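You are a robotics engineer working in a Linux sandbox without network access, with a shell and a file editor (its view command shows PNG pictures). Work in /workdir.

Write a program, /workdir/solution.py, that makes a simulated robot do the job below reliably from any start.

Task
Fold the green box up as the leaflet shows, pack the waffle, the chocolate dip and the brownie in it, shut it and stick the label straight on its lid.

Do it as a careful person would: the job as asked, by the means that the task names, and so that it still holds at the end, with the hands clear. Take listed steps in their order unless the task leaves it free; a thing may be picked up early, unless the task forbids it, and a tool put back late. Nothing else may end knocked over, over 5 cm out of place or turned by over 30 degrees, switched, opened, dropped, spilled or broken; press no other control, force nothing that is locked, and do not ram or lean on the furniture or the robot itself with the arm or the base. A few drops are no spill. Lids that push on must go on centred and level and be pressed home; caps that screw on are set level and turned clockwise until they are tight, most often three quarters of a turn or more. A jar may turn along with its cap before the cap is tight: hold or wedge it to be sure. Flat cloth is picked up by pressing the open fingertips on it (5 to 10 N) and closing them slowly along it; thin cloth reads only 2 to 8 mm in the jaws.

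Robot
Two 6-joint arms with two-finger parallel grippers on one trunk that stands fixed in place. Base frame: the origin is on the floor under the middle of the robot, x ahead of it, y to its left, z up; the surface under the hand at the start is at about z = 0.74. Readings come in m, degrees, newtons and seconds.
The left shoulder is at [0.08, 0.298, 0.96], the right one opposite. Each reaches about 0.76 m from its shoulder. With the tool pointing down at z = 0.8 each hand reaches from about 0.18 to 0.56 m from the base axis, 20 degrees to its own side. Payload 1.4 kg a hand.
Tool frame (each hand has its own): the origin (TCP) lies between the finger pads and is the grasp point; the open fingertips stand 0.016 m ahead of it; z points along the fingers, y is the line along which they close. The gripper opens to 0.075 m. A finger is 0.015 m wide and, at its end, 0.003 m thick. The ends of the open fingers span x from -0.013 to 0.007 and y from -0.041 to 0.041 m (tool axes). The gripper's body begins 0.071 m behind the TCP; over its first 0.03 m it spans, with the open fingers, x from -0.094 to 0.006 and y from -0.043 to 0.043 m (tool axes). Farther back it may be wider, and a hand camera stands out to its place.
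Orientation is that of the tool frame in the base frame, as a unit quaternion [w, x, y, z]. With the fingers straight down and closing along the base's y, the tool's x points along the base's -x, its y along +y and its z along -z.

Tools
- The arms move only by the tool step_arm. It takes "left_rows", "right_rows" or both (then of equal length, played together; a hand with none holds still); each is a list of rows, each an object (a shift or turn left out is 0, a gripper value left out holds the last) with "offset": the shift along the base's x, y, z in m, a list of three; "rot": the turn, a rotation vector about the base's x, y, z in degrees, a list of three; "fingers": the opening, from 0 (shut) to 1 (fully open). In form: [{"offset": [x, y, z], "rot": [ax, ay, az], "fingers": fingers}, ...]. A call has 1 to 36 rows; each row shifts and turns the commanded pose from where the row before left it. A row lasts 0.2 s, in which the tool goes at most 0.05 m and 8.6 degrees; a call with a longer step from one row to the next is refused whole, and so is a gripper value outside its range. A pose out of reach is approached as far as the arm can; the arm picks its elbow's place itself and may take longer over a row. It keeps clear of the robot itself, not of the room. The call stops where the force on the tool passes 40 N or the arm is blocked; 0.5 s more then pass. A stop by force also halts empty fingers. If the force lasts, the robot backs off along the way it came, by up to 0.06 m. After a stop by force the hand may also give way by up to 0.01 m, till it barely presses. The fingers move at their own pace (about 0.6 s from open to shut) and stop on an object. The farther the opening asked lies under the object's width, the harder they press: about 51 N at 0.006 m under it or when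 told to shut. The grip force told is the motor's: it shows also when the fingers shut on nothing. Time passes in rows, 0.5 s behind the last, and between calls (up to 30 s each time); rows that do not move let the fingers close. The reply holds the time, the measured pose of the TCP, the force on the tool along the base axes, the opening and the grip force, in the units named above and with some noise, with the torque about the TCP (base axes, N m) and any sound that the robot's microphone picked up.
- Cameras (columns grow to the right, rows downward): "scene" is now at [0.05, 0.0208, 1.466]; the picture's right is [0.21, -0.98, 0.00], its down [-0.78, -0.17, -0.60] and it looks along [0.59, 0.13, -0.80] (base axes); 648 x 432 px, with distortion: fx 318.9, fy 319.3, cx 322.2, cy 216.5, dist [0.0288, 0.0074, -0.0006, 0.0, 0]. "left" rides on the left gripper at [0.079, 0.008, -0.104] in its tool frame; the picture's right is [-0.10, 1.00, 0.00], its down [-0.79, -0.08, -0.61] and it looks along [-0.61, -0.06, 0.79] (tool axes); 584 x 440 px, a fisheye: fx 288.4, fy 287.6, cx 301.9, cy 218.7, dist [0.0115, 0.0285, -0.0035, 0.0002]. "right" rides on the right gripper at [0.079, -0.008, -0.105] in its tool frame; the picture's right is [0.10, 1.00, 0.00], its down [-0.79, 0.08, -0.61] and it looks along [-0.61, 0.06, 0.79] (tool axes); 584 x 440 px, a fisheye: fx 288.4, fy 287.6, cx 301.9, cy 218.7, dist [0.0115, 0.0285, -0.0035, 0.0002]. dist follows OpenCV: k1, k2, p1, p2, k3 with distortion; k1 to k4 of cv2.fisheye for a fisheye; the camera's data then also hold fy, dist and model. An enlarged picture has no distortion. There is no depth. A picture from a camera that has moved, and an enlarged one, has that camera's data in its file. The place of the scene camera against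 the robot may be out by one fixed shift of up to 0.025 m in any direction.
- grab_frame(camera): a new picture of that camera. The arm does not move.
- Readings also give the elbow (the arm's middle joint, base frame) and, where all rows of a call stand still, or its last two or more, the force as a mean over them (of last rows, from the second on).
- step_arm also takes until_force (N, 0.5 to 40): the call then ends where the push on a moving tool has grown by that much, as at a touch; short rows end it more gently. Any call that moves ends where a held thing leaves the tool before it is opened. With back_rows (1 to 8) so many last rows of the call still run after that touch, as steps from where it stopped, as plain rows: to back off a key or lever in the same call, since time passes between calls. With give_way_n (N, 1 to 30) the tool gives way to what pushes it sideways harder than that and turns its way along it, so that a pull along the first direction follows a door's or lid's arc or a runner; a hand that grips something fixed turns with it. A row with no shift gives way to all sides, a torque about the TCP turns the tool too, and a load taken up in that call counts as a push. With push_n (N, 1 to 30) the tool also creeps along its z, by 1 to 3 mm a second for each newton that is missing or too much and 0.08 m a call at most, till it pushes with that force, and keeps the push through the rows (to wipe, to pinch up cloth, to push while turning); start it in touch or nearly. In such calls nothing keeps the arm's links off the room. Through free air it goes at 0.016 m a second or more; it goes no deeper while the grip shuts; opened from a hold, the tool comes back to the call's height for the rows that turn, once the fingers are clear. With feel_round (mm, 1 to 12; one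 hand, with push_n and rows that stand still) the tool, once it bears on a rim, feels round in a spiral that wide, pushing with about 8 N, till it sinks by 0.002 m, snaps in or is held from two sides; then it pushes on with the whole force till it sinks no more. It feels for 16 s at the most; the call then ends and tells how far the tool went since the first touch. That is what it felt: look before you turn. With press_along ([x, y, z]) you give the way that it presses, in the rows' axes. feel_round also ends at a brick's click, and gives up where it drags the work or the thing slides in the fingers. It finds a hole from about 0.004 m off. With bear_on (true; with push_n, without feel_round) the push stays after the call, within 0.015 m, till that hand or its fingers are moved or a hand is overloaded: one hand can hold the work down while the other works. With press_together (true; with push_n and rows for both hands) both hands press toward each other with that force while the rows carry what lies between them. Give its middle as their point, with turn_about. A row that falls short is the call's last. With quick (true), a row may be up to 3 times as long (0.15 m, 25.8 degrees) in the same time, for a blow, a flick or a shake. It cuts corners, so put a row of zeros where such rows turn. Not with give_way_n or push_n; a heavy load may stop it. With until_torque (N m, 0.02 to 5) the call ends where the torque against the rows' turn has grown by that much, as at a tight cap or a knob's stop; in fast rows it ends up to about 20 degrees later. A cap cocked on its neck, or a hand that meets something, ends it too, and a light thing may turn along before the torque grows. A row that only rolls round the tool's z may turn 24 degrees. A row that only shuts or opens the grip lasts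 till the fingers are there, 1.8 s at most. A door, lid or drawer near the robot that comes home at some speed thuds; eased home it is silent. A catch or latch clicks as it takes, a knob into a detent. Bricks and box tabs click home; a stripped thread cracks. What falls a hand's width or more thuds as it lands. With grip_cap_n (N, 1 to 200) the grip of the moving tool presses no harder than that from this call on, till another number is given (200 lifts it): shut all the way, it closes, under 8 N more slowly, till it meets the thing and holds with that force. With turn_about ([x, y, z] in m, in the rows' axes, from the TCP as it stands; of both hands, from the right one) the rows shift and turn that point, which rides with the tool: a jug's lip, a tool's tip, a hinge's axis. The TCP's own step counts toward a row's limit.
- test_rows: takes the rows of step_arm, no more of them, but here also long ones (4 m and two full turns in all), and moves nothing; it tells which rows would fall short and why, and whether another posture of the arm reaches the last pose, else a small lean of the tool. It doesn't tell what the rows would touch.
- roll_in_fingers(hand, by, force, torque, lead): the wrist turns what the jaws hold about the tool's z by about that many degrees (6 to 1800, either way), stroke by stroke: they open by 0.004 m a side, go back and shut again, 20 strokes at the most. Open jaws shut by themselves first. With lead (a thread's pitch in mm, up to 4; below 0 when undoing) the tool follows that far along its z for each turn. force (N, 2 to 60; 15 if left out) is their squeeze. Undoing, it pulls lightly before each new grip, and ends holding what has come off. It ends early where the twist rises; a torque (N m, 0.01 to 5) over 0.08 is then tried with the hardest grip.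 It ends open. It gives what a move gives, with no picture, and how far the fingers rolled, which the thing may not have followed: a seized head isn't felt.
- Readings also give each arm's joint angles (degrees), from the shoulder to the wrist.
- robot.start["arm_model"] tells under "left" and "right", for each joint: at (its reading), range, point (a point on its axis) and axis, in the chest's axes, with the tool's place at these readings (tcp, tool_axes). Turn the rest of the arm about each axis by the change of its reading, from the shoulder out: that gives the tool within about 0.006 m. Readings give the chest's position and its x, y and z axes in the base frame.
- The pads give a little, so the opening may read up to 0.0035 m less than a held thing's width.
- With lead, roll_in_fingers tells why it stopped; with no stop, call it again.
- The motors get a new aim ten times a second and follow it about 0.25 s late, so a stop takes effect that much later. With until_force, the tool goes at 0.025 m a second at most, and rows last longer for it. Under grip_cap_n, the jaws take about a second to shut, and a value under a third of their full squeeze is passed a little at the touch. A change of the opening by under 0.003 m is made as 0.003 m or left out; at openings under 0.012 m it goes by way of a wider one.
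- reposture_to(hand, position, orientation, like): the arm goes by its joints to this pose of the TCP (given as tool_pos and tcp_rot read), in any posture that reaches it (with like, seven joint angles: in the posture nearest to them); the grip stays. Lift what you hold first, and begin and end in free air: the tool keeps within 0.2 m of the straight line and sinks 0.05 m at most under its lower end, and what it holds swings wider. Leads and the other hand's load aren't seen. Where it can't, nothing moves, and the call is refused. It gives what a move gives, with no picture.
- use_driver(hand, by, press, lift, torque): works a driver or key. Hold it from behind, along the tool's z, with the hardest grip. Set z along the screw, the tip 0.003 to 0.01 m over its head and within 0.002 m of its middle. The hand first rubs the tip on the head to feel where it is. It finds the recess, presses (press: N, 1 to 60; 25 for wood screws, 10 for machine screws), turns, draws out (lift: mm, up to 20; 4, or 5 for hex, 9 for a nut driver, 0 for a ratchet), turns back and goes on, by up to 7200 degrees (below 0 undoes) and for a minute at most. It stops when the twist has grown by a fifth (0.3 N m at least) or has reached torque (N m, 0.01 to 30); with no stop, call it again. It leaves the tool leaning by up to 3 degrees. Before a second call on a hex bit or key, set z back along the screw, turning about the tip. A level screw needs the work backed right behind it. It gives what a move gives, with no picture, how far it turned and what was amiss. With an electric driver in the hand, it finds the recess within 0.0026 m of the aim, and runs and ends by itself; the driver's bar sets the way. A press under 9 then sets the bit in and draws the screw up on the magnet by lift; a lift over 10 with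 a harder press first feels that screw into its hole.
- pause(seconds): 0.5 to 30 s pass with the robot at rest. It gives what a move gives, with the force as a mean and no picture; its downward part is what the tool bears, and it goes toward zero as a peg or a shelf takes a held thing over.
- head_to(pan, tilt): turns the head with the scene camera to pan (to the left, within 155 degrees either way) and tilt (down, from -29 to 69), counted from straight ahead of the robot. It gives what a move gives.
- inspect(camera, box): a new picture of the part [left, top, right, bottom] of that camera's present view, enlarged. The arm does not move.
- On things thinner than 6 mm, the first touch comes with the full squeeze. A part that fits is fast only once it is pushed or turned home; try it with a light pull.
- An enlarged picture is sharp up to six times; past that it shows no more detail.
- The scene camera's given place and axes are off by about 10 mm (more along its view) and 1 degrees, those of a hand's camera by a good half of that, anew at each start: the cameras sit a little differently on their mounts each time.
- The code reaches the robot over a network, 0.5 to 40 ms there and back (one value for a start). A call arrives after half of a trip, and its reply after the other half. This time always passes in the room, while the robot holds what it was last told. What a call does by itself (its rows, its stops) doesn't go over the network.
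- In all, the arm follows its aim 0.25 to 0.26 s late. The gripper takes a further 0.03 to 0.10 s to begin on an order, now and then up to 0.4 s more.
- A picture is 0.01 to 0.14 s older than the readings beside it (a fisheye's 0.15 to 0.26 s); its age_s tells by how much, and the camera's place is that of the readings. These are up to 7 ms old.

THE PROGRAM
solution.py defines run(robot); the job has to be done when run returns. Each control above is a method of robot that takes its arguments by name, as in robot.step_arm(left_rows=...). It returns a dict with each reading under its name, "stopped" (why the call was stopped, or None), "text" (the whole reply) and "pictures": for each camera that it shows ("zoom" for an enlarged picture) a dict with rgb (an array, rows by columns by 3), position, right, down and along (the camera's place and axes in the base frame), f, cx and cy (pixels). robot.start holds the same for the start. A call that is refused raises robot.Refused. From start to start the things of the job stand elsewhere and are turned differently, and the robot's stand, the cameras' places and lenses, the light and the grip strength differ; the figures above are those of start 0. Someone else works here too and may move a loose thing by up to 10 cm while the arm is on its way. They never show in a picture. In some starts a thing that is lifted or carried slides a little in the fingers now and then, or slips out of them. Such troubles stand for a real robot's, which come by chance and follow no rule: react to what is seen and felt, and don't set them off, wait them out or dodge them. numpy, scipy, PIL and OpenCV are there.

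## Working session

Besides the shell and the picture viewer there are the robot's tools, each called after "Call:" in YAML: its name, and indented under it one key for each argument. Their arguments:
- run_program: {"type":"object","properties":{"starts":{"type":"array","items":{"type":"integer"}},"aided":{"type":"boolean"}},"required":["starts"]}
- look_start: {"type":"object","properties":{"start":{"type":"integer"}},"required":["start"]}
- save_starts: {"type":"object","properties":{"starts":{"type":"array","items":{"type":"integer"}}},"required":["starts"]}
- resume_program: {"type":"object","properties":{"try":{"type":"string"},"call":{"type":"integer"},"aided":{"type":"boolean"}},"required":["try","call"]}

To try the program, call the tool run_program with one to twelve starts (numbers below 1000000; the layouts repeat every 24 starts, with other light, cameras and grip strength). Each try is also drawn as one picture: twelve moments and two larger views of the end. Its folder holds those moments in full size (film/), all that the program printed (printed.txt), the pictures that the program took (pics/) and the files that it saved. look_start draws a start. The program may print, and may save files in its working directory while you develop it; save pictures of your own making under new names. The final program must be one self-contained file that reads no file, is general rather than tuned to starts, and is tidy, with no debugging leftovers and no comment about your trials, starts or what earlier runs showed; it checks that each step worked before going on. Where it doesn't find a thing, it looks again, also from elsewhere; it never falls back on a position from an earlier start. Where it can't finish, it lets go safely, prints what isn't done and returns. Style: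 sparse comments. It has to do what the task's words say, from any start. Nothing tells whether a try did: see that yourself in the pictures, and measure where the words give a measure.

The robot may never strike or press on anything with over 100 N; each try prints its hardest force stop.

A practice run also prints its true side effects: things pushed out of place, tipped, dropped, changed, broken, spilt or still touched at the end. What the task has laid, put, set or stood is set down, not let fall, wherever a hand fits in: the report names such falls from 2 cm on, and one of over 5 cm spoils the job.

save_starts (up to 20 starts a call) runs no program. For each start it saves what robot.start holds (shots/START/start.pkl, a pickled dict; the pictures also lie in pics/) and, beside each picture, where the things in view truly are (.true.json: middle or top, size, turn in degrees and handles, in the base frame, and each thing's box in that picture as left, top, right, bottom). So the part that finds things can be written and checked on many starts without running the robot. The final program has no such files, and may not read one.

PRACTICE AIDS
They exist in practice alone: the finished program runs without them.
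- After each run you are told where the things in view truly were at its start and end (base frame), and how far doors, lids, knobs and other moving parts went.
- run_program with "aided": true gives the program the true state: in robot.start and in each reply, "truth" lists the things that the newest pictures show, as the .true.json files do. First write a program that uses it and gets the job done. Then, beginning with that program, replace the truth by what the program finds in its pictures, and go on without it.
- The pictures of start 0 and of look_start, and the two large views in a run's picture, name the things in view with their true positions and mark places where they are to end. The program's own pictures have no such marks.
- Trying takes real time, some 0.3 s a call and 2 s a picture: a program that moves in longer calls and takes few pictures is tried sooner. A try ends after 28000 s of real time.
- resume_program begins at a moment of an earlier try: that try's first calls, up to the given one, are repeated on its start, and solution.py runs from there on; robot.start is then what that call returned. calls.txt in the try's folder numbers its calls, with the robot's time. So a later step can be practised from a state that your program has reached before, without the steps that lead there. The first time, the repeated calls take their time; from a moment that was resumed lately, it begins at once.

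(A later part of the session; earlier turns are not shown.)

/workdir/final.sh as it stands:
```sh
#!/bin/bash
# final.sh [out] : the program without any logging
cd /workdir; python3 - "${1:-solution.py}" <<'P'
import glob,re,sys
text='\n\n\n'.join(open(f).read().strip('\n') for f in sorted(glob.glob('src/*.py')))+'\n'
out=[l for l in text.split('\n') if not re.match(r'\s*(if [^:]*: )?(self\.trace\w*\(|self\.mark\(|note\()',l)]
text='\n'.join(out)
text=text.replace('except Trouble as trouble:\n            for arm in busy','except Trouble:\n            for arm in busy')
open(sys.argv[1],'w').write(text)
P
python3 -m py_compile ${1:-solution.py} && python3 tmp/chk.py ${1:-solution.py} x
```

View /workdir/tmp/out.jpg

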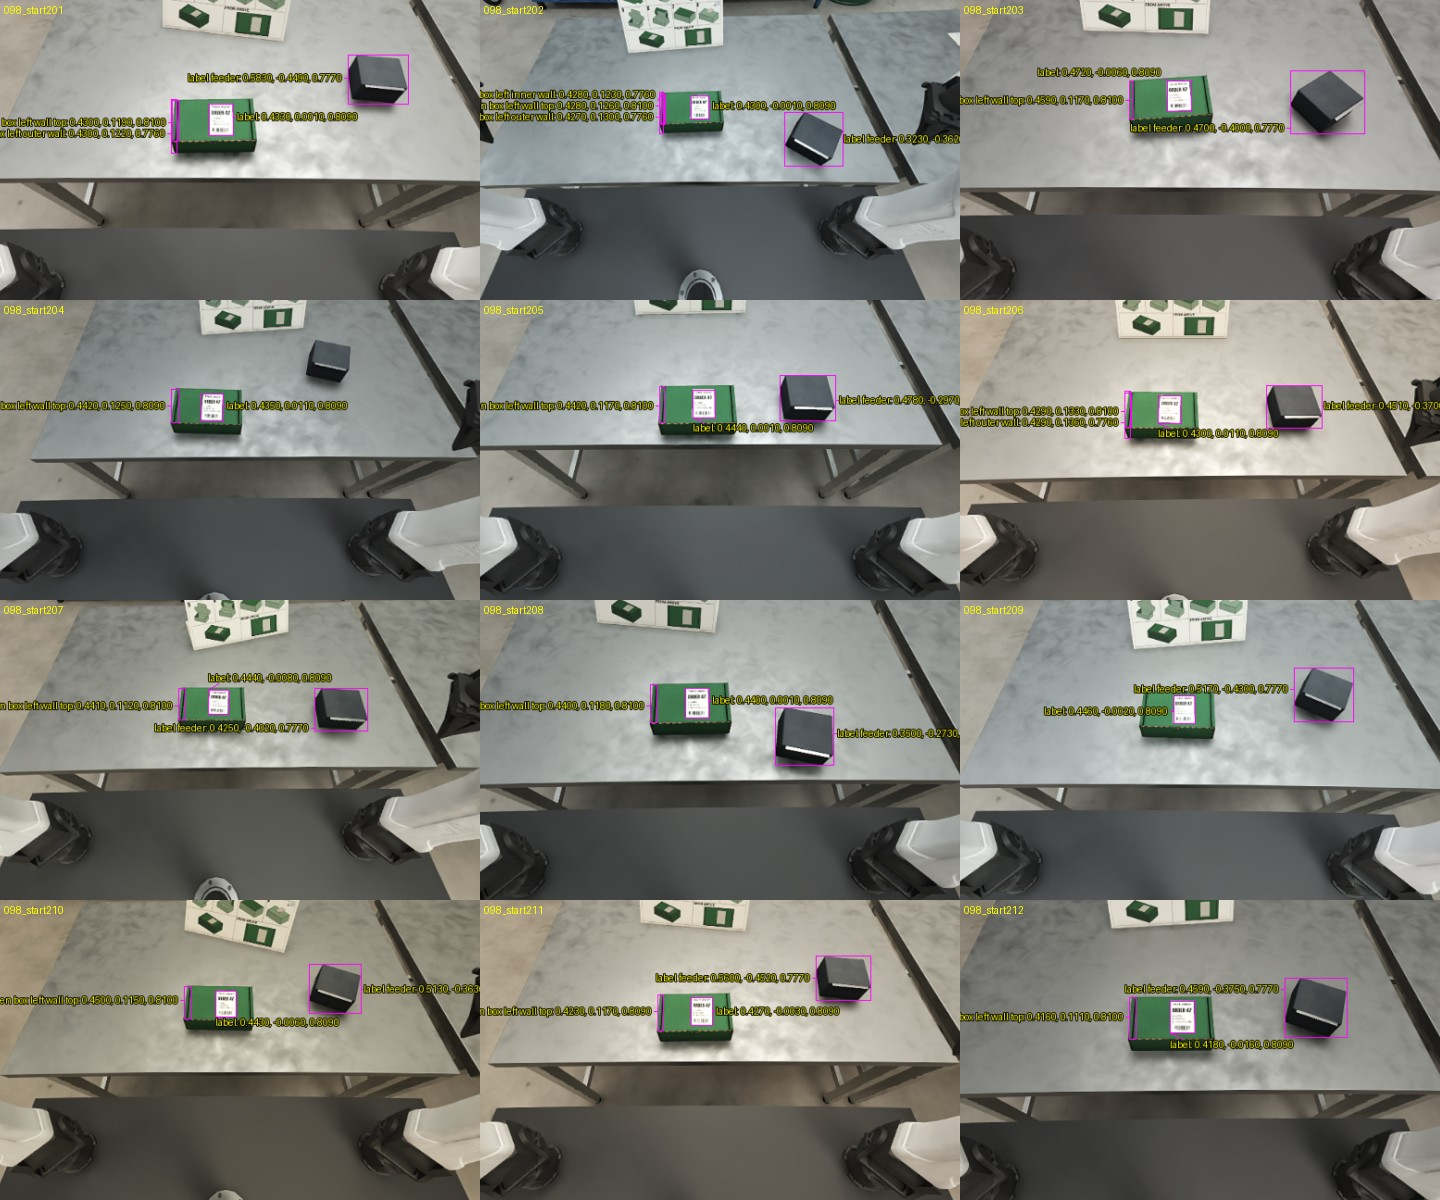

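```bash
cd /workdir && ./final.sh final_099.py; wc final_099.py; sed -n 1,420p final_099.py
```

```text
unused ['face_samples', 'run'] ['about', 'arc', 'beside', 'difference', 'drawn', 'find', 'jaws', 'laying', 'leaning', 'outside', 'pinch', 'press', 'push', 'rect', 'residuals', 'step', 'taking', 'tip', 'touch', 'under', 'unpack']
  2745  17248 137721 final_099.py
import re
from contextlib import suppress
from copy import copy
from itertools import islice, product

import numpy as np
import cv2
from scipy.ndimage import map_coordinates
from scipy.optimize import least_squares, minimize
from scipy.spatial import cKDTree
from scipy.spatial.transform import Rotation

HANDS = ("left", "right")
TABLE = 0.74


# ---------------------------------------------------------------- geometry

def unit(v):
    v = np.asarray(v, float)
    return v / (np.linalg.norm(v) + 1e-12)


def expm(w):
    return cv2.Rodrigues(np.asarray(w, float))[0]


def logm(R):
    return Rotation.from_matrix(R).as_rotvec()


def rx(deg):
    return expm([np.radians(deg), 0, 0])


def ry(deg):
    return expm([0, np.radians(deg), 0])


def rz(deg):
    return expm([0, 0, np.radians(deg)])


def pose(p=(0, 0, 0), R=None):
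    T = np.eye(4)
    T[:3, 3] = p
    if R is not None:
        T[:3, :3] = R
    return T


def inv(T):
    return pose(-T[:3, :3].T @ T[:3, 3], T[:3, :3].T)


def apply(T, P):
    return np.asarray(P, float) @ T[:3, :3].T + T[:3, 3]


def hinge(point, axis, rad):
    R = expm(np.asarray(axis, float) * rad)
    return pose(point - R @ point, R)


def blend(A, B, s):
    turn = logm(B[:3, :3] @ A[:3, :3].T)
    return pose(A[:3, 3] + s * (B[:3, 3] - A[:3, 3]), expm(s * turn) @ A[:3, :3])


def gap(A, B):
    return np.linalg.norm(B[:3, 3] - A[:3, 3]), np.degrees(np.linalg.norm(logm(B[:3, :3] @ A[:3, :3].T)))


def polar(degrees, radius):
    return radius * np.cos(np.radians(degrees)), radius * np.sin(np.radians(degrees))


def tan(degrees):
    return np.tan(np.radians(degrees))


def wrap(deg):
    return (deg + 180.0) % 360.0 - 180.0


def yaw_of(T):
    return np.degrees(np.arctan2(T[1, 0], T[0, 0]))


def read_pose(reply, hand):
    w, x, y, z = reply[hand + "_tcp_rot"]
    return pose(reply[hand + "_tool_pos"], Rotation.from_quat([x, y, z, w]).as_matrix())


DOWN = np.diag([-1.0, 1.0, -1.0])
REAL_JOINTS = [0, 1, 3, 4, 5, 6]


def read_joints(reply, hand):
    return np.radians(np.array(reply[hand + "_joint angles"], float)[REAL_JOINTS])


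class Chain:
    """Kinematics of one arm, in the base frame."""

    def __init__(self, start, hand):
        m = start["arm_model"][hand]
        chest = pose(start["chest position"], np.array(start["chest axes"], float).T)
        self.zero = np.radians(np.array(m["at"], float)[REAL_JOINTS])
        self.low, self.high = np.radians(np.array(m["range"], float)[REAL_JOINTS]).T
        self.points = apply(chest, np.array(m["point"], float)[REAL_JOINTS])
        self.axes = np.array([chest[:3, :3] @ unit(a) for a in np.array(m["axis"], float)[REAL_JOINTS]])
        R = Rotation.from_matrix(np.array(m["tool_axes"], float).T).as_matrix()
        self.home = chest @ pose(m["tcp"], R)

    def frames(self, q):
        T, points, axes = np.eye(4), np.zeros((6, 3)), np.zeros((6, 3))
        for i in range(6):
            points[i] = T[:3, :3] @ self.points[i] + T[:3, 3]
            axes[i] = T[:3, :3] @ self.axes[i]
            T = T @ hinge(self.points[i], self.axes[i], q[i] - self.zero[i])
        return T @ self.home, points, axes

    def fk(self, q):
        return self.frames(q)[0]

    def jacobian(self, q):
        T, points, axes = self.frames(q)
        return T, np.vstack([np.cross(axes, T[:3, 3] - points).T, axes.T])

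    def ik(self, goal, q, margin=(0.0, 0.0), stiff=0.15):
        low, high = self.low + margin[0], self.high - margin[1]
        q = np.array(q, float)
        weight = np.array([1, 1, 1, stiff, stiff, stiff])
        for _ in range(40):
            T, J = self.jacobian(q)
            e = np.r_[goal[:3, 3] - T[:3, 3], logm(goal[:3, :3] @ T[:3, :3].T)] * weight
            J = J * weight[:, None]
            for _ in range(3):
                dq = np.linalg.solve(J.T @ J + 2e-5 * np.eye(6), J.T @ e)
                stuck = ((q <= low) & (dq < 0)) | ((q >= high) & (dq > 0))
                if not stuck.any():
                    break
                J[:, stuck] = 0
            before, q = q, np.clip(q + dq * min(1.0, 0.35 / (np.abs(dq).max() + 1e-9)), low, high)
            if np.abs(q - before).max() < 5e-5:
                break
        return q, np.abs(e).max()


# ---------------------------------------------------------------- the box
# Box frame: origin in the middle of its floor, x to its right, y toward the lid, z up.

def mirrored(points, sx=1, sy=1):
    return [(sx * x, sy * y) for x, y in points][::sx * sy]


def box_panels():
    """name: (parent, point on the crease, axis of folding, outline), in mm on the flat blank."""
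    ear = [(100, 65), (152.5, 65), (156.3, 68.8), (156.3, 110.7), (131, 125), (100, 127)]
    wing = [(92.2, 132.7), (101.5, 133.7), (110.5, 137.5), (120.3, 144.3), (131.5, 155.5), (143, 171),
            (150.3, 182.5), (150.3, 221.5), (92.2, 242.5)]
    corner = [(87, 249.1), (87, 289), (85, 297.5), (79.5, 305.5), (73.5, 309.2), (65, 311)]
    notch = [(-11, -129.3), (-9.5, -123.6), (-5.5, -119.6), (0, -118.1), (5.5, -119.6), (9.5, -123.6), (11, -129.3)]

    def rect(x0, x1, y0, y1):
        return [(x0, y0), (x1, y0), (x1, y1), (x0, y1)]

    panels = {
        "floor": (None, (0, 0), (1, 0), rect(-103.3, 103.3, -61.6, 61.6)),
        "front": ("floor", (0, -61.6), (-1, 0), [(-100, -129.3)] + notch + [(100, -129.3), (100, -61.6), (-100, -61.6)]),
        "back": ("floor", (0, 61.6), (1, 0), rect(-100, 100, 61.6, 129.7)),
        "lid": ("back", (0, 129.7), (1, 0), rect(-92.2, 92.2, 129.7, 249.1)),
        "tuck": ("lid", (0, 249.1), (1, 0), corner + mirrored(corner, -1)),
    }
    for s, side in ((-1, "L"), (1, "R")):
        axis = (0, -s)
        panels["fear" + side] = ("front", (100 * s, 0), axis, mirrored(ear, s, -1))
        panels["bear" + side] = ("back", (100 * s, 0), axis, mirrored(ear, s))
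        panels["wing" + side] = ("lid", (92.2 * s, 0), axis, mirrored(wing, s))
        panels["outer" + side] = ("floor", (103.3 * s, 0), axis, mirrored(rect(103.3, 171.3, -62.7, 62.7), s))
        panels["top" + side] = ("outer" + side, (171.3 * s, 0), axis, mirrored(rect(171.3, 178.1, -58.2, 58.2), s))
        panels["inner" + side] = ("top" + side, (178.1 * s, 0), axis,
                                  mirrored([(178.1, -58.2), (242.5, -55.5), (242.5, 55.5), (178.1, 58.2)], s))
    return {name: (parent, np.array([*point, 0]) / 1000, np.array([*axis, 0.0]),
                   np.array([(x, y, 0) for x, y in outline]) / 1000)
            for name, (parent, point, axis, outline) in panels.items()}


PANELS = box_panels()
CREASES = [name for name in PANELS if name != "floor"]
CARD = 0.0016


def panel_poses(T, angles):
    """With its back wall half raised, the box may have rocked back till the lid lies on the table."""
    poses = {}
    if angles.get("rocked"):
        T = T @ hinge(*PANELS["back"][1:3], -np.radians(angles["back"]))
    for name, (parent, point, axis, _) in PANELS.items():
        poses[name] = T if parent is None else poses[parent] @ hinge(point, axis, np.radians(angles.get(name, 0.0)))
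    return poses


def inside(outline, P):
    x, y = P[:, 0, None], P[:, 1, None]
    a, b = outline, np.roll(outline, -1, 0)
    dy = np.where(b[:, 1] == a[:, 1], 1e-12, b[:, 1] - a[:, 1])
    crossing = ((a[:, 1] > y) != (b[:, 1] > y)) & (x < a[:, 0] + (y - a[:, 1]) * (b[:, 0] - a[:, 0]) / dy)
    return crossing.sum(1) % 2 == 1


def edge_samples(step=0.005):
    """Points along every panel's outline: place, direction, panel, and whether it is a cut edge."""
    points, tangents, owners = [], [], []
    for k, (_, _, _, outline) in enumerate(PANELS.values()):
        for a, b in zip(outline, np.roll(outline, -1, 0)):
            n = int(round(np.linalg.norm(b - a) / step))
            for i in range(n):
                points.append(a + (b - a) * (i + 0.5) / n)
                tangents.append(unit(b - a))
                owners.append(k)
    points, tangents = np.array(points), np.array(tangents)
    outward = np.cross(tangents, [0, 0, 1.0])
    cut = ~np.any([inside(p[3], points + 0.001 * outward) for p in PANELS.values()], 0)
    open_edge = ~np.any([inside(p[3], points + 0.006 * outward) for p in PANELS.values()], 0)
    return points, tangents, outward, np.array(owners), cut, open_edge


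EDGE_POINT, EDGE_ALONG, EDGE_OUT, EDGE_OWNER, EDGE_CUT, EDGE_OPEN = edge_samples()
UPRIGHT = {name: 0.0 if name.startswith(("lid", "tuck", "wing")) else 90.0 for name in CREASES}
SHUT = dict.fromkeys(CREASES, 90.0)


def mm(*values):
    return np.array(values, float) / 1000


def grid(xs, ys):
    return np.array([(x, y, 0) for x in xs for y in ys], float)


def face_samples(outline, step=0.008):
    P = grid(*(np.linspace(a + 2e-4, b - 2e-4, int((b - a) / step) + 2) for a, b in zip(outline.min(0)[:2], outline.max(0)[:2])))
    return P[inside(outline, P)]


FACES = {name: face_samples(panel[3]) for name, panel in PANELS.items()}


def box_points(B, angles):
    return np.concatenate([apply(T, FACES[name]) for name, T in panel_poses(B, angles).items()])


# ---------------------------------------------------------------- cameras

class View:
    """A picture with its camera; T maps camera axes (right, down, along) to the base frame."""

    def __init__(self, picture):
        self.rgb = np.asarray(picture["rgb"])
        R = np.array([picture["right"], picture["down"], picture["along"]], float).T
        self.T = pose(picture["position"], Rotation.from_matrix(R).as_matrix())
        self.f = np.array([picture["f"], picture.get("fy", picture["f"])], float)
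        self.c = np.array([picture["cx"], picture["cy"]], float)
        self.model = picture.get("model")
        self.dist = np.array(picture.get("dist", np.zeros(5)), float)
        self.size = np.array(self.rgb.shape[1::-1])
        smooth = cv2.GaussianBlur(self.rgb.astype(np.float32), (0, 0), 0.7)
        table = self.table_colour(smooth)
        self.grey = table.mean()
        balanced = smooth * self.grey / table
        r, g, b = np.moveaxis(np.where(smooth > 249, balanced.max(-1, keepdims=True), balanced), -1, 0)
        self.light = (r + g + b) / 3
        self.green = g - (r + b) / 2
        self.greenness = np.minimum(g - r, 1.6 * (g - b)) / (g + 12)
        self.warmth = np.minimum(r - b, 2.5 * (r - g)) / (r + b + 20)
        self.yellowness = (g - b) / (g + b + 10)

    def table_colour(self, rgb):
        """The table is plain grey, so it shows the camera's colour cast."""
        pixels = self.project(grid(np.arange(0.3, 0.8, 0.01), np.arange(-0.55, 0.55, 0.01)) + [0, 0, TABLE])
        x, y = pixels[self.within(pixels)].astype(int).T
        colours = np.r_[rgb[y, x], np.full((9, 3), 128, np.float32)]
        r, g, b = colours.T
        return np.median(colours[(g >= 0.6 * np.percentile(g, 80)) & (g < 1.14 * np.maximum(r, b)) & (r < 1.6 * b)], 0)

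    def project(self, P, T=None):
        T = self.T if T is None else T
        d = (np.asarray(P, float) - T[:3, 3]) @ T[:3, :3]
        k = self.dist
        if self.model == "fisheye":
            r = np.hypot(d[..., 0], d[..., 1]) + 1e-12
            t = np.minimum(np.arctan2(r, d[..., 2]), 1.7)
            m = d[..., :2] * (t * (1 + t**2 * (k[0] + t**2 * (k[1] + t**2 * (k[2] + t**2 * k[3])))) / r)[..., None]
        else:
            m = d[..., :2] / np.maximum(d[..., 2:], 1e-3)
            if self.model:
                x, y = m[..., 0], m[..., 1]
                r2 = np.minimum(x * x + y * y, 3.0)
                s = 1 + r2 * (k[0] + r2 * (k[1] + r2 * k[4]))
                m = np.stack([x * s + 2 * k[2] * x * y + k[3] * (r2 + 2 * x * x),
                              y * s + k[2] * (r2 + 2 * y * y) + 2 * k[3] * x * y], -1)
        return m * self.f + self.c

    def rays(self, pixels):
        m = ((np.asarray(pixels, float) - self.c) / self.f).reshape(-1, 1, 2)
        if self.model == "fisheye":
            m = cv2.fisheye.undistortPoints(m, np.eye(3), self.dist[:4])
        elif self.model:
            m = cv2.undistortPoints(m, np.eye(3), self.dist)
        d = np.c_[m.reshape(-1, 2), np.ones(len(m))] @ self.T[:3, :3].T
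        return d / np.linalg.norm(d, axis=1, keepdims=True)

    def on_plane(self, pixels, z):
        d = self.rays(pixels)
        return self.T[:3, 3] + d * ((z - self.T[2, 3]) / np.minimum(d[:, 2], -1e-3))[:, None]

    def within(self, pixels, border=3):
        ok = np.all((pixels > border) & (pixels < self.size - 1 - border), -1)
        if self.model == "fisheye":
            ok &= np.linalg.norm((pixels - self.c) / self.f, axis=-1) < 1.02
        return ok

    def sample(self, layer, pixels):
        return map_coordinates(layer, [pixels[..., 1], pixels[..., 0]], order=1, mode="nearest")


def nudge(T, x):
    return pose(T[:3, 3] + x[:3], expm(x[3:6]) @ T[:3, :3])


# ---------------------------------------------------------------- arms

class Trouble(Exception):
    pass


class Stopped(Trouble):
    pass


FRICTION = np.radians([0.15, 1.1, 0.85, 0.6, 0.65, 0.55])
PLAY = np.radians([-0.12, -0.06, 0.02, -0.05, -0.14, -0.2])
SAG = np.radians([0.0, 0.04, 0.05, 0.5, 0.1, 0.04])
SOFTNESS = 1 / np.array([80.0, 80.0, 80.0, 10.5, 10.5, 10.5])
# An arm that stays farther than this behind its command counts as blocked.
MOST_LEAD = 0.205
OPEN = 0.075
TIP = np.array([0.0, 0.0, 0.016])
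PALM = np.array([0.0, 0.0, -0.071])
HAND = np.array([(x, y * s, z) for s in (-1, 1) for x, y, z in (
    (0, 40, 16), (7, 58, -60), (-94, 43, -71), (-94, 43, -101), (94, 22, -92), (94, 22, -120))]) / 1000
FINGER = np.array([(x, y, 16 - b) for b in range(0, 88, 4) for x in np.linspace(7, -8 - b, 6) for y in (0, 3 + b / 4)]) / 1000
# Balls that stand for the hand: place in the tool frame, then the radius kept from the trunk and from the other arm.
BALLS = np.array([(0, 0, 0, -58, 17), (3, 38, 12, -54, 5), (3, -38, 12, -54, 5), (-45, 0, -86, 1, 15),
                  (-85, 35, -86, -31, 16), (-85, -35, -86, -31, 16), (0, 35, -86, -33, 8), (0, -35, -86, -33, 8),
                  (79, 0, -104, -39, 14), (-44, 0, -140, -35, 31), (40, 0, -120, -53, 10),
                  (0, 0, 0, -25, 34), (0, 0, 0, -19, 46), (0, 0, 0, -5, 51)]) / 1000


# Balls that enclose the hand: place in the tool frame and radius.
HULL = np.array([(x, y, -90, 23) for x in (-74, -44, -14) for y in (-24, 24)]
                + [(-44, 0, -128, 36), (-44, 0, -165, 36), (79, 0, -106, 23), (40, 0, -120, 14)]
                + [(x, y * s, z, r) for s in (-1, 1) for x, y, z, r in ((0, 30, 6, 12), (-8, 30, -22, 15), (-14, 30, -50, 18), (-46, 30, -56, 16))]) / 1000


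def beyond(a, b):
    return np.hypot(np.maximum(a, 0), np.maximum(b, 0)) + np.minimum(np.maximum(a, b), 0)


class Arm:
    """One arm: what it was told, where its motors are, and where the tool then truly is."""

    def __init__(self, start, hand):
        self.hand = hand
        self.side = -1 if hand == "left" else 1
        self.chain = Chain(start, hand)
        self.told = read_pose(start, hand)
        self.q = read_joints(start, hand)
        self.aim = self.q.copy()
        self.way = np.zeros(6)
        self.trim = np.zeros(6)
        self.load = np.zeros(3)
        self.contact = TIP
        self.cargo = np.zeros((0, 3))
        self.strain = np.zeros(6)
        self.offsets = np.zeros(6)
        self.base = np.eye(4)
        self.mount = inv(self.told) @ View(start["pictures"][hand]).T
        self.goal = self.true_pose(self.q)
        self.read(start)

    def read(self, reply):
        self.q = self.chain.ik(read_pose(reply, self.hand), read_joints(reply, self.hand))[0]
        self.force = np.array(reply[self.hand + "_wrist_force"], float)
        self.width, self.squeeze = reply[self.hand + "_grip_width"], reply[self.hand + "_grasp_force"]

    def gravity(self, q):
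        T, P, A = self.chain.frames(q)
        links = [((P[1] + P[2]) / 2, 1.5), ((P[2] + P[3]) / 2, 1.0), ((P[3] + P[4]) / 2, 0.45),
                 ((P[4] + P[5]) / 2, 0.4), (apply(T, [-0.04, 0, -0.09]), 0.75)]
        places = np.array([p for p, _ in links])
        weights = 9.81 * np.array([m for _, m in links])
        torque = np.zeros(6)
        for i in range(1, 6):
            lever = weights[i - 1:] @ (places[i - 1:] - P[i])
            torque[i] = A[i, 1] * lever[0] - A[i, 0] * lever[1]
        return torque

    def flex(self, q, way):
        return SAG * (self.gravity(q) - self.strain) + PLAY * way

    def true_pose(self, q):
        return self.base @ self.chain.fk(q + self.offsets + self.flex(q, self.way))

    @property
    def T(self):
        return self.true_pose(self.q)
```

```bash
cd /workdir && ls start0/pics; grep -n -i "trouble\|slipped\|again" runs/098_start210/log.txt | head -30; cat runs/098_start210/printed.txt | tail -10
```

```text
000_left.json
000_left.png
000_right.json
000_right.png
000_scene.json
000_scene.png
197:[667] trying the food has slipped out or met something
```

```bash
cd /workdir && cp final_099.py solution.py && grep -n "#" solution.py | grep -v "^[0-9]*:# ---" | head -60; grep -n "print\|open(\|truth\|pickle\|imwrite\|trace\|note(\|mark(" solution.py; grep -n -i "start[s ]\|trial\|run 0\|earlier" solution.py | grep -v "def \|start\[" | head
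```

```text
152:# Box frame: origin in the middle of its floor, x to its right, y toward the lid, z up.
347:# An arm that stays farther than this behind its command counts as blocked.
355:# Balls that stand for the hand: place in the tool frame, then the radius kept from the trunk and from the other arm.
362:# Balls that enclose the hand: place in the tool frame and radius.
879:# How far inside the card's edge the green ends, in pixels: where the brown cut shows, and elsewhere.
1061:# A thing's frame lies on the table under its middle, with x along its length.
1062:# The label's frame lies in its middle, with y from the free end toward the feeder.
1098:        # A hand's camera is near enough to tell the distance by the thing's size.
1512:# Near the panels' corners the table holds the blank least against a fingertip that presses on it.
2138:        # Pressed near its root, the flap bends at the upper crease, which lets the tabs drop later.
2153:                # The tabs are caught on the floor: squeeze again, lower down.
2180:                # The tabs stand beside their slots: squeeze them over.
2185:            # The inner wall slides home only once the jaws let go of it.
1076:    """How far these points lie outside a thing's footprint."""
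1154:    """Brightness, with print wiped out that is as fine as the label's near the point P."""
2619:                print("The %s is no longer outside the box, but doesn't show in it." % name)
2739:                print("Not done: %s (%s)." % (", ".join(list(tasks)[k:]), trouble))
2741:        print("The box is packed, shut and labelled.")
231:UPRIGHT = {name: 0.0 if name.startswith(("lid", "tuck", "wing")) else 90.0 for name in CREASES}
467:        tip, start = apply(T, TIP), np.r_[self.aim[0], 0.9, 1.3, 0.7, self.aim[4:]]
604:        self.clicks += sum(row.count("click") for row in reply["text"].splitlines() if row.startswith("heard"))
1042:            if name not in locked and not name.startswith(("top", "inner")) and missing > 15 + 0.4 * there:
1045:        return self.refine(B, angles, {name: 2.0 if name.startswith(("top", "inner")) else 6.0 for name in loose}, (2.5, 2))
1232:            start = np.argmin([gap(arm.true_pose(q), first) @ np.array([1, 0.001]) for q in path])
1550:        start = {arm: -arm.lag * [1, 1, 0] for arm in self.arms}
```

```bash
cd /workdir && sed -n 180,225p runs/098_start210/log.txt | cut -c1-200
```

```text
[602] look  [474, 23] -67   958/79 
[603] survey w[623, 298],141 e3/2 c[476, 369],-1 e3/0 b[377, 351],43 e2/1 l[458, -349],-114 e5/-1 packed
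[606] close waffle 0.69 [-4.  2.  3.] -0.5
[618] gripped waffle w[647, 312, 749],-37,t0 c[495, 377, 748],37,t0 b[395, 359, 748],44,t0 l[479, -347, 815],-115,t0 l tip [-207.8  271.6    7.2] err [0.3 1.7 3.8] F [ 0. -1.  0.] g2.0 w50
[626] set down w[627, 308, 749],-40,t0 c[495, 377, 748],37,t0 b[395, 359, 748],44,t0 l[479, -347, 815],-115,t0 l tip [-209.1  241.7    3.9] err [-0.3  2.1  0.9] F [-2.  0.  4.] g3.0 w50
[630] look  [474, 23] -67   971/67 
[631] survey w[609, 302],139 e1/1 c[476, 369],-1 e3/0 b[377, 351],43 e2/1 l[458, -349],-114 e5/-1 packed
[634] aim left [-1.7  0.7 -8.2] 1.04
[636] close waffle 0.73 [13. 15. -0.] 1.1
[638] look  [474, 23] -67   968/70 
[639] survey w[610, 302],140 e0/0 c[476, 369],-1 e3/0 b[377, 351],44 e3/0 l[458, -349],-114 e5/-1 packed
[642] close waffle 0.71 [9. 2. 1.] -0.2
[644] look  [474, 23] -67   983/62 
[645] survey w[609, 302],139 e1/1 c[476, 369],-1 e3/0 b[377, 351],44 e3/0 l[458, -349],-114 e5/-1 packed
[648] close waffle 0.72 [-10.  -2.   1.] -0.1
[659] gripped waffle w[631, 312, 749],-40,t0 c[495, 377, 748],37,t0 b[395, 359, 748],44,t0 l[479, -347, 815],-115,t0 l tip [-213.1  249.8    5.3] err [ 1.6 -0.4  2.7] F [0. 0. 0.] g1.7 w50
[660] STOPPED stopped in row 4 (left hand): the held thing left the tool; the commanded pose is now the measured one
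[667] trying the food has slipped out or met something
[676] aim left [-0.8 -0.8  0. ] 0.22
[677] look  [474, 23] -67   962/76 
[678] survey w[607, 303],137 e3/3 c[477, 369],-2 e3/0 b[377, 351],43 e2/1 l[458, -349],-114 e5/-1 packed
[681] close waffle 0.71 [10.  4.  2.] 3.1
[683] look  [474, 23] -67   964/73 
[684] survey w[607, 303],142 e3/-2 c[476, 369],-1 e3/0 b[377, 351],43 e3/1 l[458, -349],-114 e5/-1 packed
[687] close waffle 0.70 [-10.  -4.   0.] -4.8
[701] gripped waffle w[630, 315, 749],-39,t0 c[495, 377, 748],37,t0 b[395, 359, 748],44,t0 l[479, -347, 815],-115,t0 l tip [-215.7  247.6    1.4] err [ 0.7 -0.2 -0.8] F [2. 5. 1.] g2.3 w50
[710] set down w[619, 323, 749],-38,t0 c[495, 377, 748],37,t0 b[395, 359, 748],44,t0 l[479, -347, 815],-115,t0 l tip [-227.2  238.6    1.4] err [-1.2 -1.4 -1.6] F [-2. -6.  1.] g2.5 w50
[714] look  [474, 23] -67   961/83 
[715] survey w[600, 315],139 e3/3 c[476, 369],-3 e3/0 b[377, 351],44 e3/0 l[458, -349],-114 e5/-1 packed
[718] close waffle 0.71 [10. 16. -2.] 4.1
[720] look  [474, 23] -67   959/86 
[721] survey w[600, 314],139 e4/3 c[476, 369],-1 e3/0 b[377, 351],44 e2/0 l[458, -349],-114 e5/-1 packed
[724] close waffle 0.73 [ 5.  3. -1.] 0.1
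[737] gripped waffle w[623, 323, 754],-39,t1 c[495, 377, 748],37,t0 b[395, 359, 748],44,t0 l[479, -347, 815],-115,t0 l tip [-230.4  254.7   12.4] err [1.4 4.5 9.8] F [ 1.  2. -1.] g2.4 w49
[738] route left via 24 spare 4 least 8
[745] set down w[511, 44, 758],-68,t15 c[495, 377, 748],37,t0 b[395, 359, 748],44,t0 l[479, -347, 815],-115,t0 l tip [-9.6 23.6 12.9] err [-0.9 -0.4 -0.9] F [-4. -3.  3.] g2.7 w49
[748] pushed w[515, 46, 752],-69,t0 c[495, 377, 748],37,t0 b[395, 359, 748],44,t0 l[479, -347, 815],-115,t0 l tip [-12.7  21.6  11.7] err [-4.  -0.4 -6. ] F [ 4.  2. -1.] g0.0 w48
[752] look  [474, 23] -67   966/71 
[753] survey c[476, 369],-2 e3/0 b[377, 351],44 e3/0 l[458, -349],-114 e5/-1 packed w
[754] top 63.91 w[515, 46, 752],-69,t0 c[495, 377, 748],37,t0 b[395, 359, 748],44,t0 l[479, -347, 815],-115,t0
[755] top 64.06 w[515, 46, 752],-69,t0 c[495, 377, 748],37,t0 b[395, 359, 748],44,t0 l[479, -347, 815],-115,t0
[756] look  [474, 23] -67   964/73 
[757] survey c[476, 369],-1 e3/0 b[377, 351],43 e3/1 l[458, -349],-115 e5/-0 packed w
[760] close chocolate dip 0.81 [ 1.  5. -2.] -0.1
[771] gripped chocolate dip w[515, 46, 752],-69,t0 c[495, 376, 749],37,t0 b[395, 359, 748],44,t0 l[479, -347, 815],-115,t0 l tip [-323.6  137.8    1.7] err [-0.5 -1.7 -0.8] F [-0.  1.  1.] g6.3 w51
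[772] route left via 14 spare 4 least 13
```

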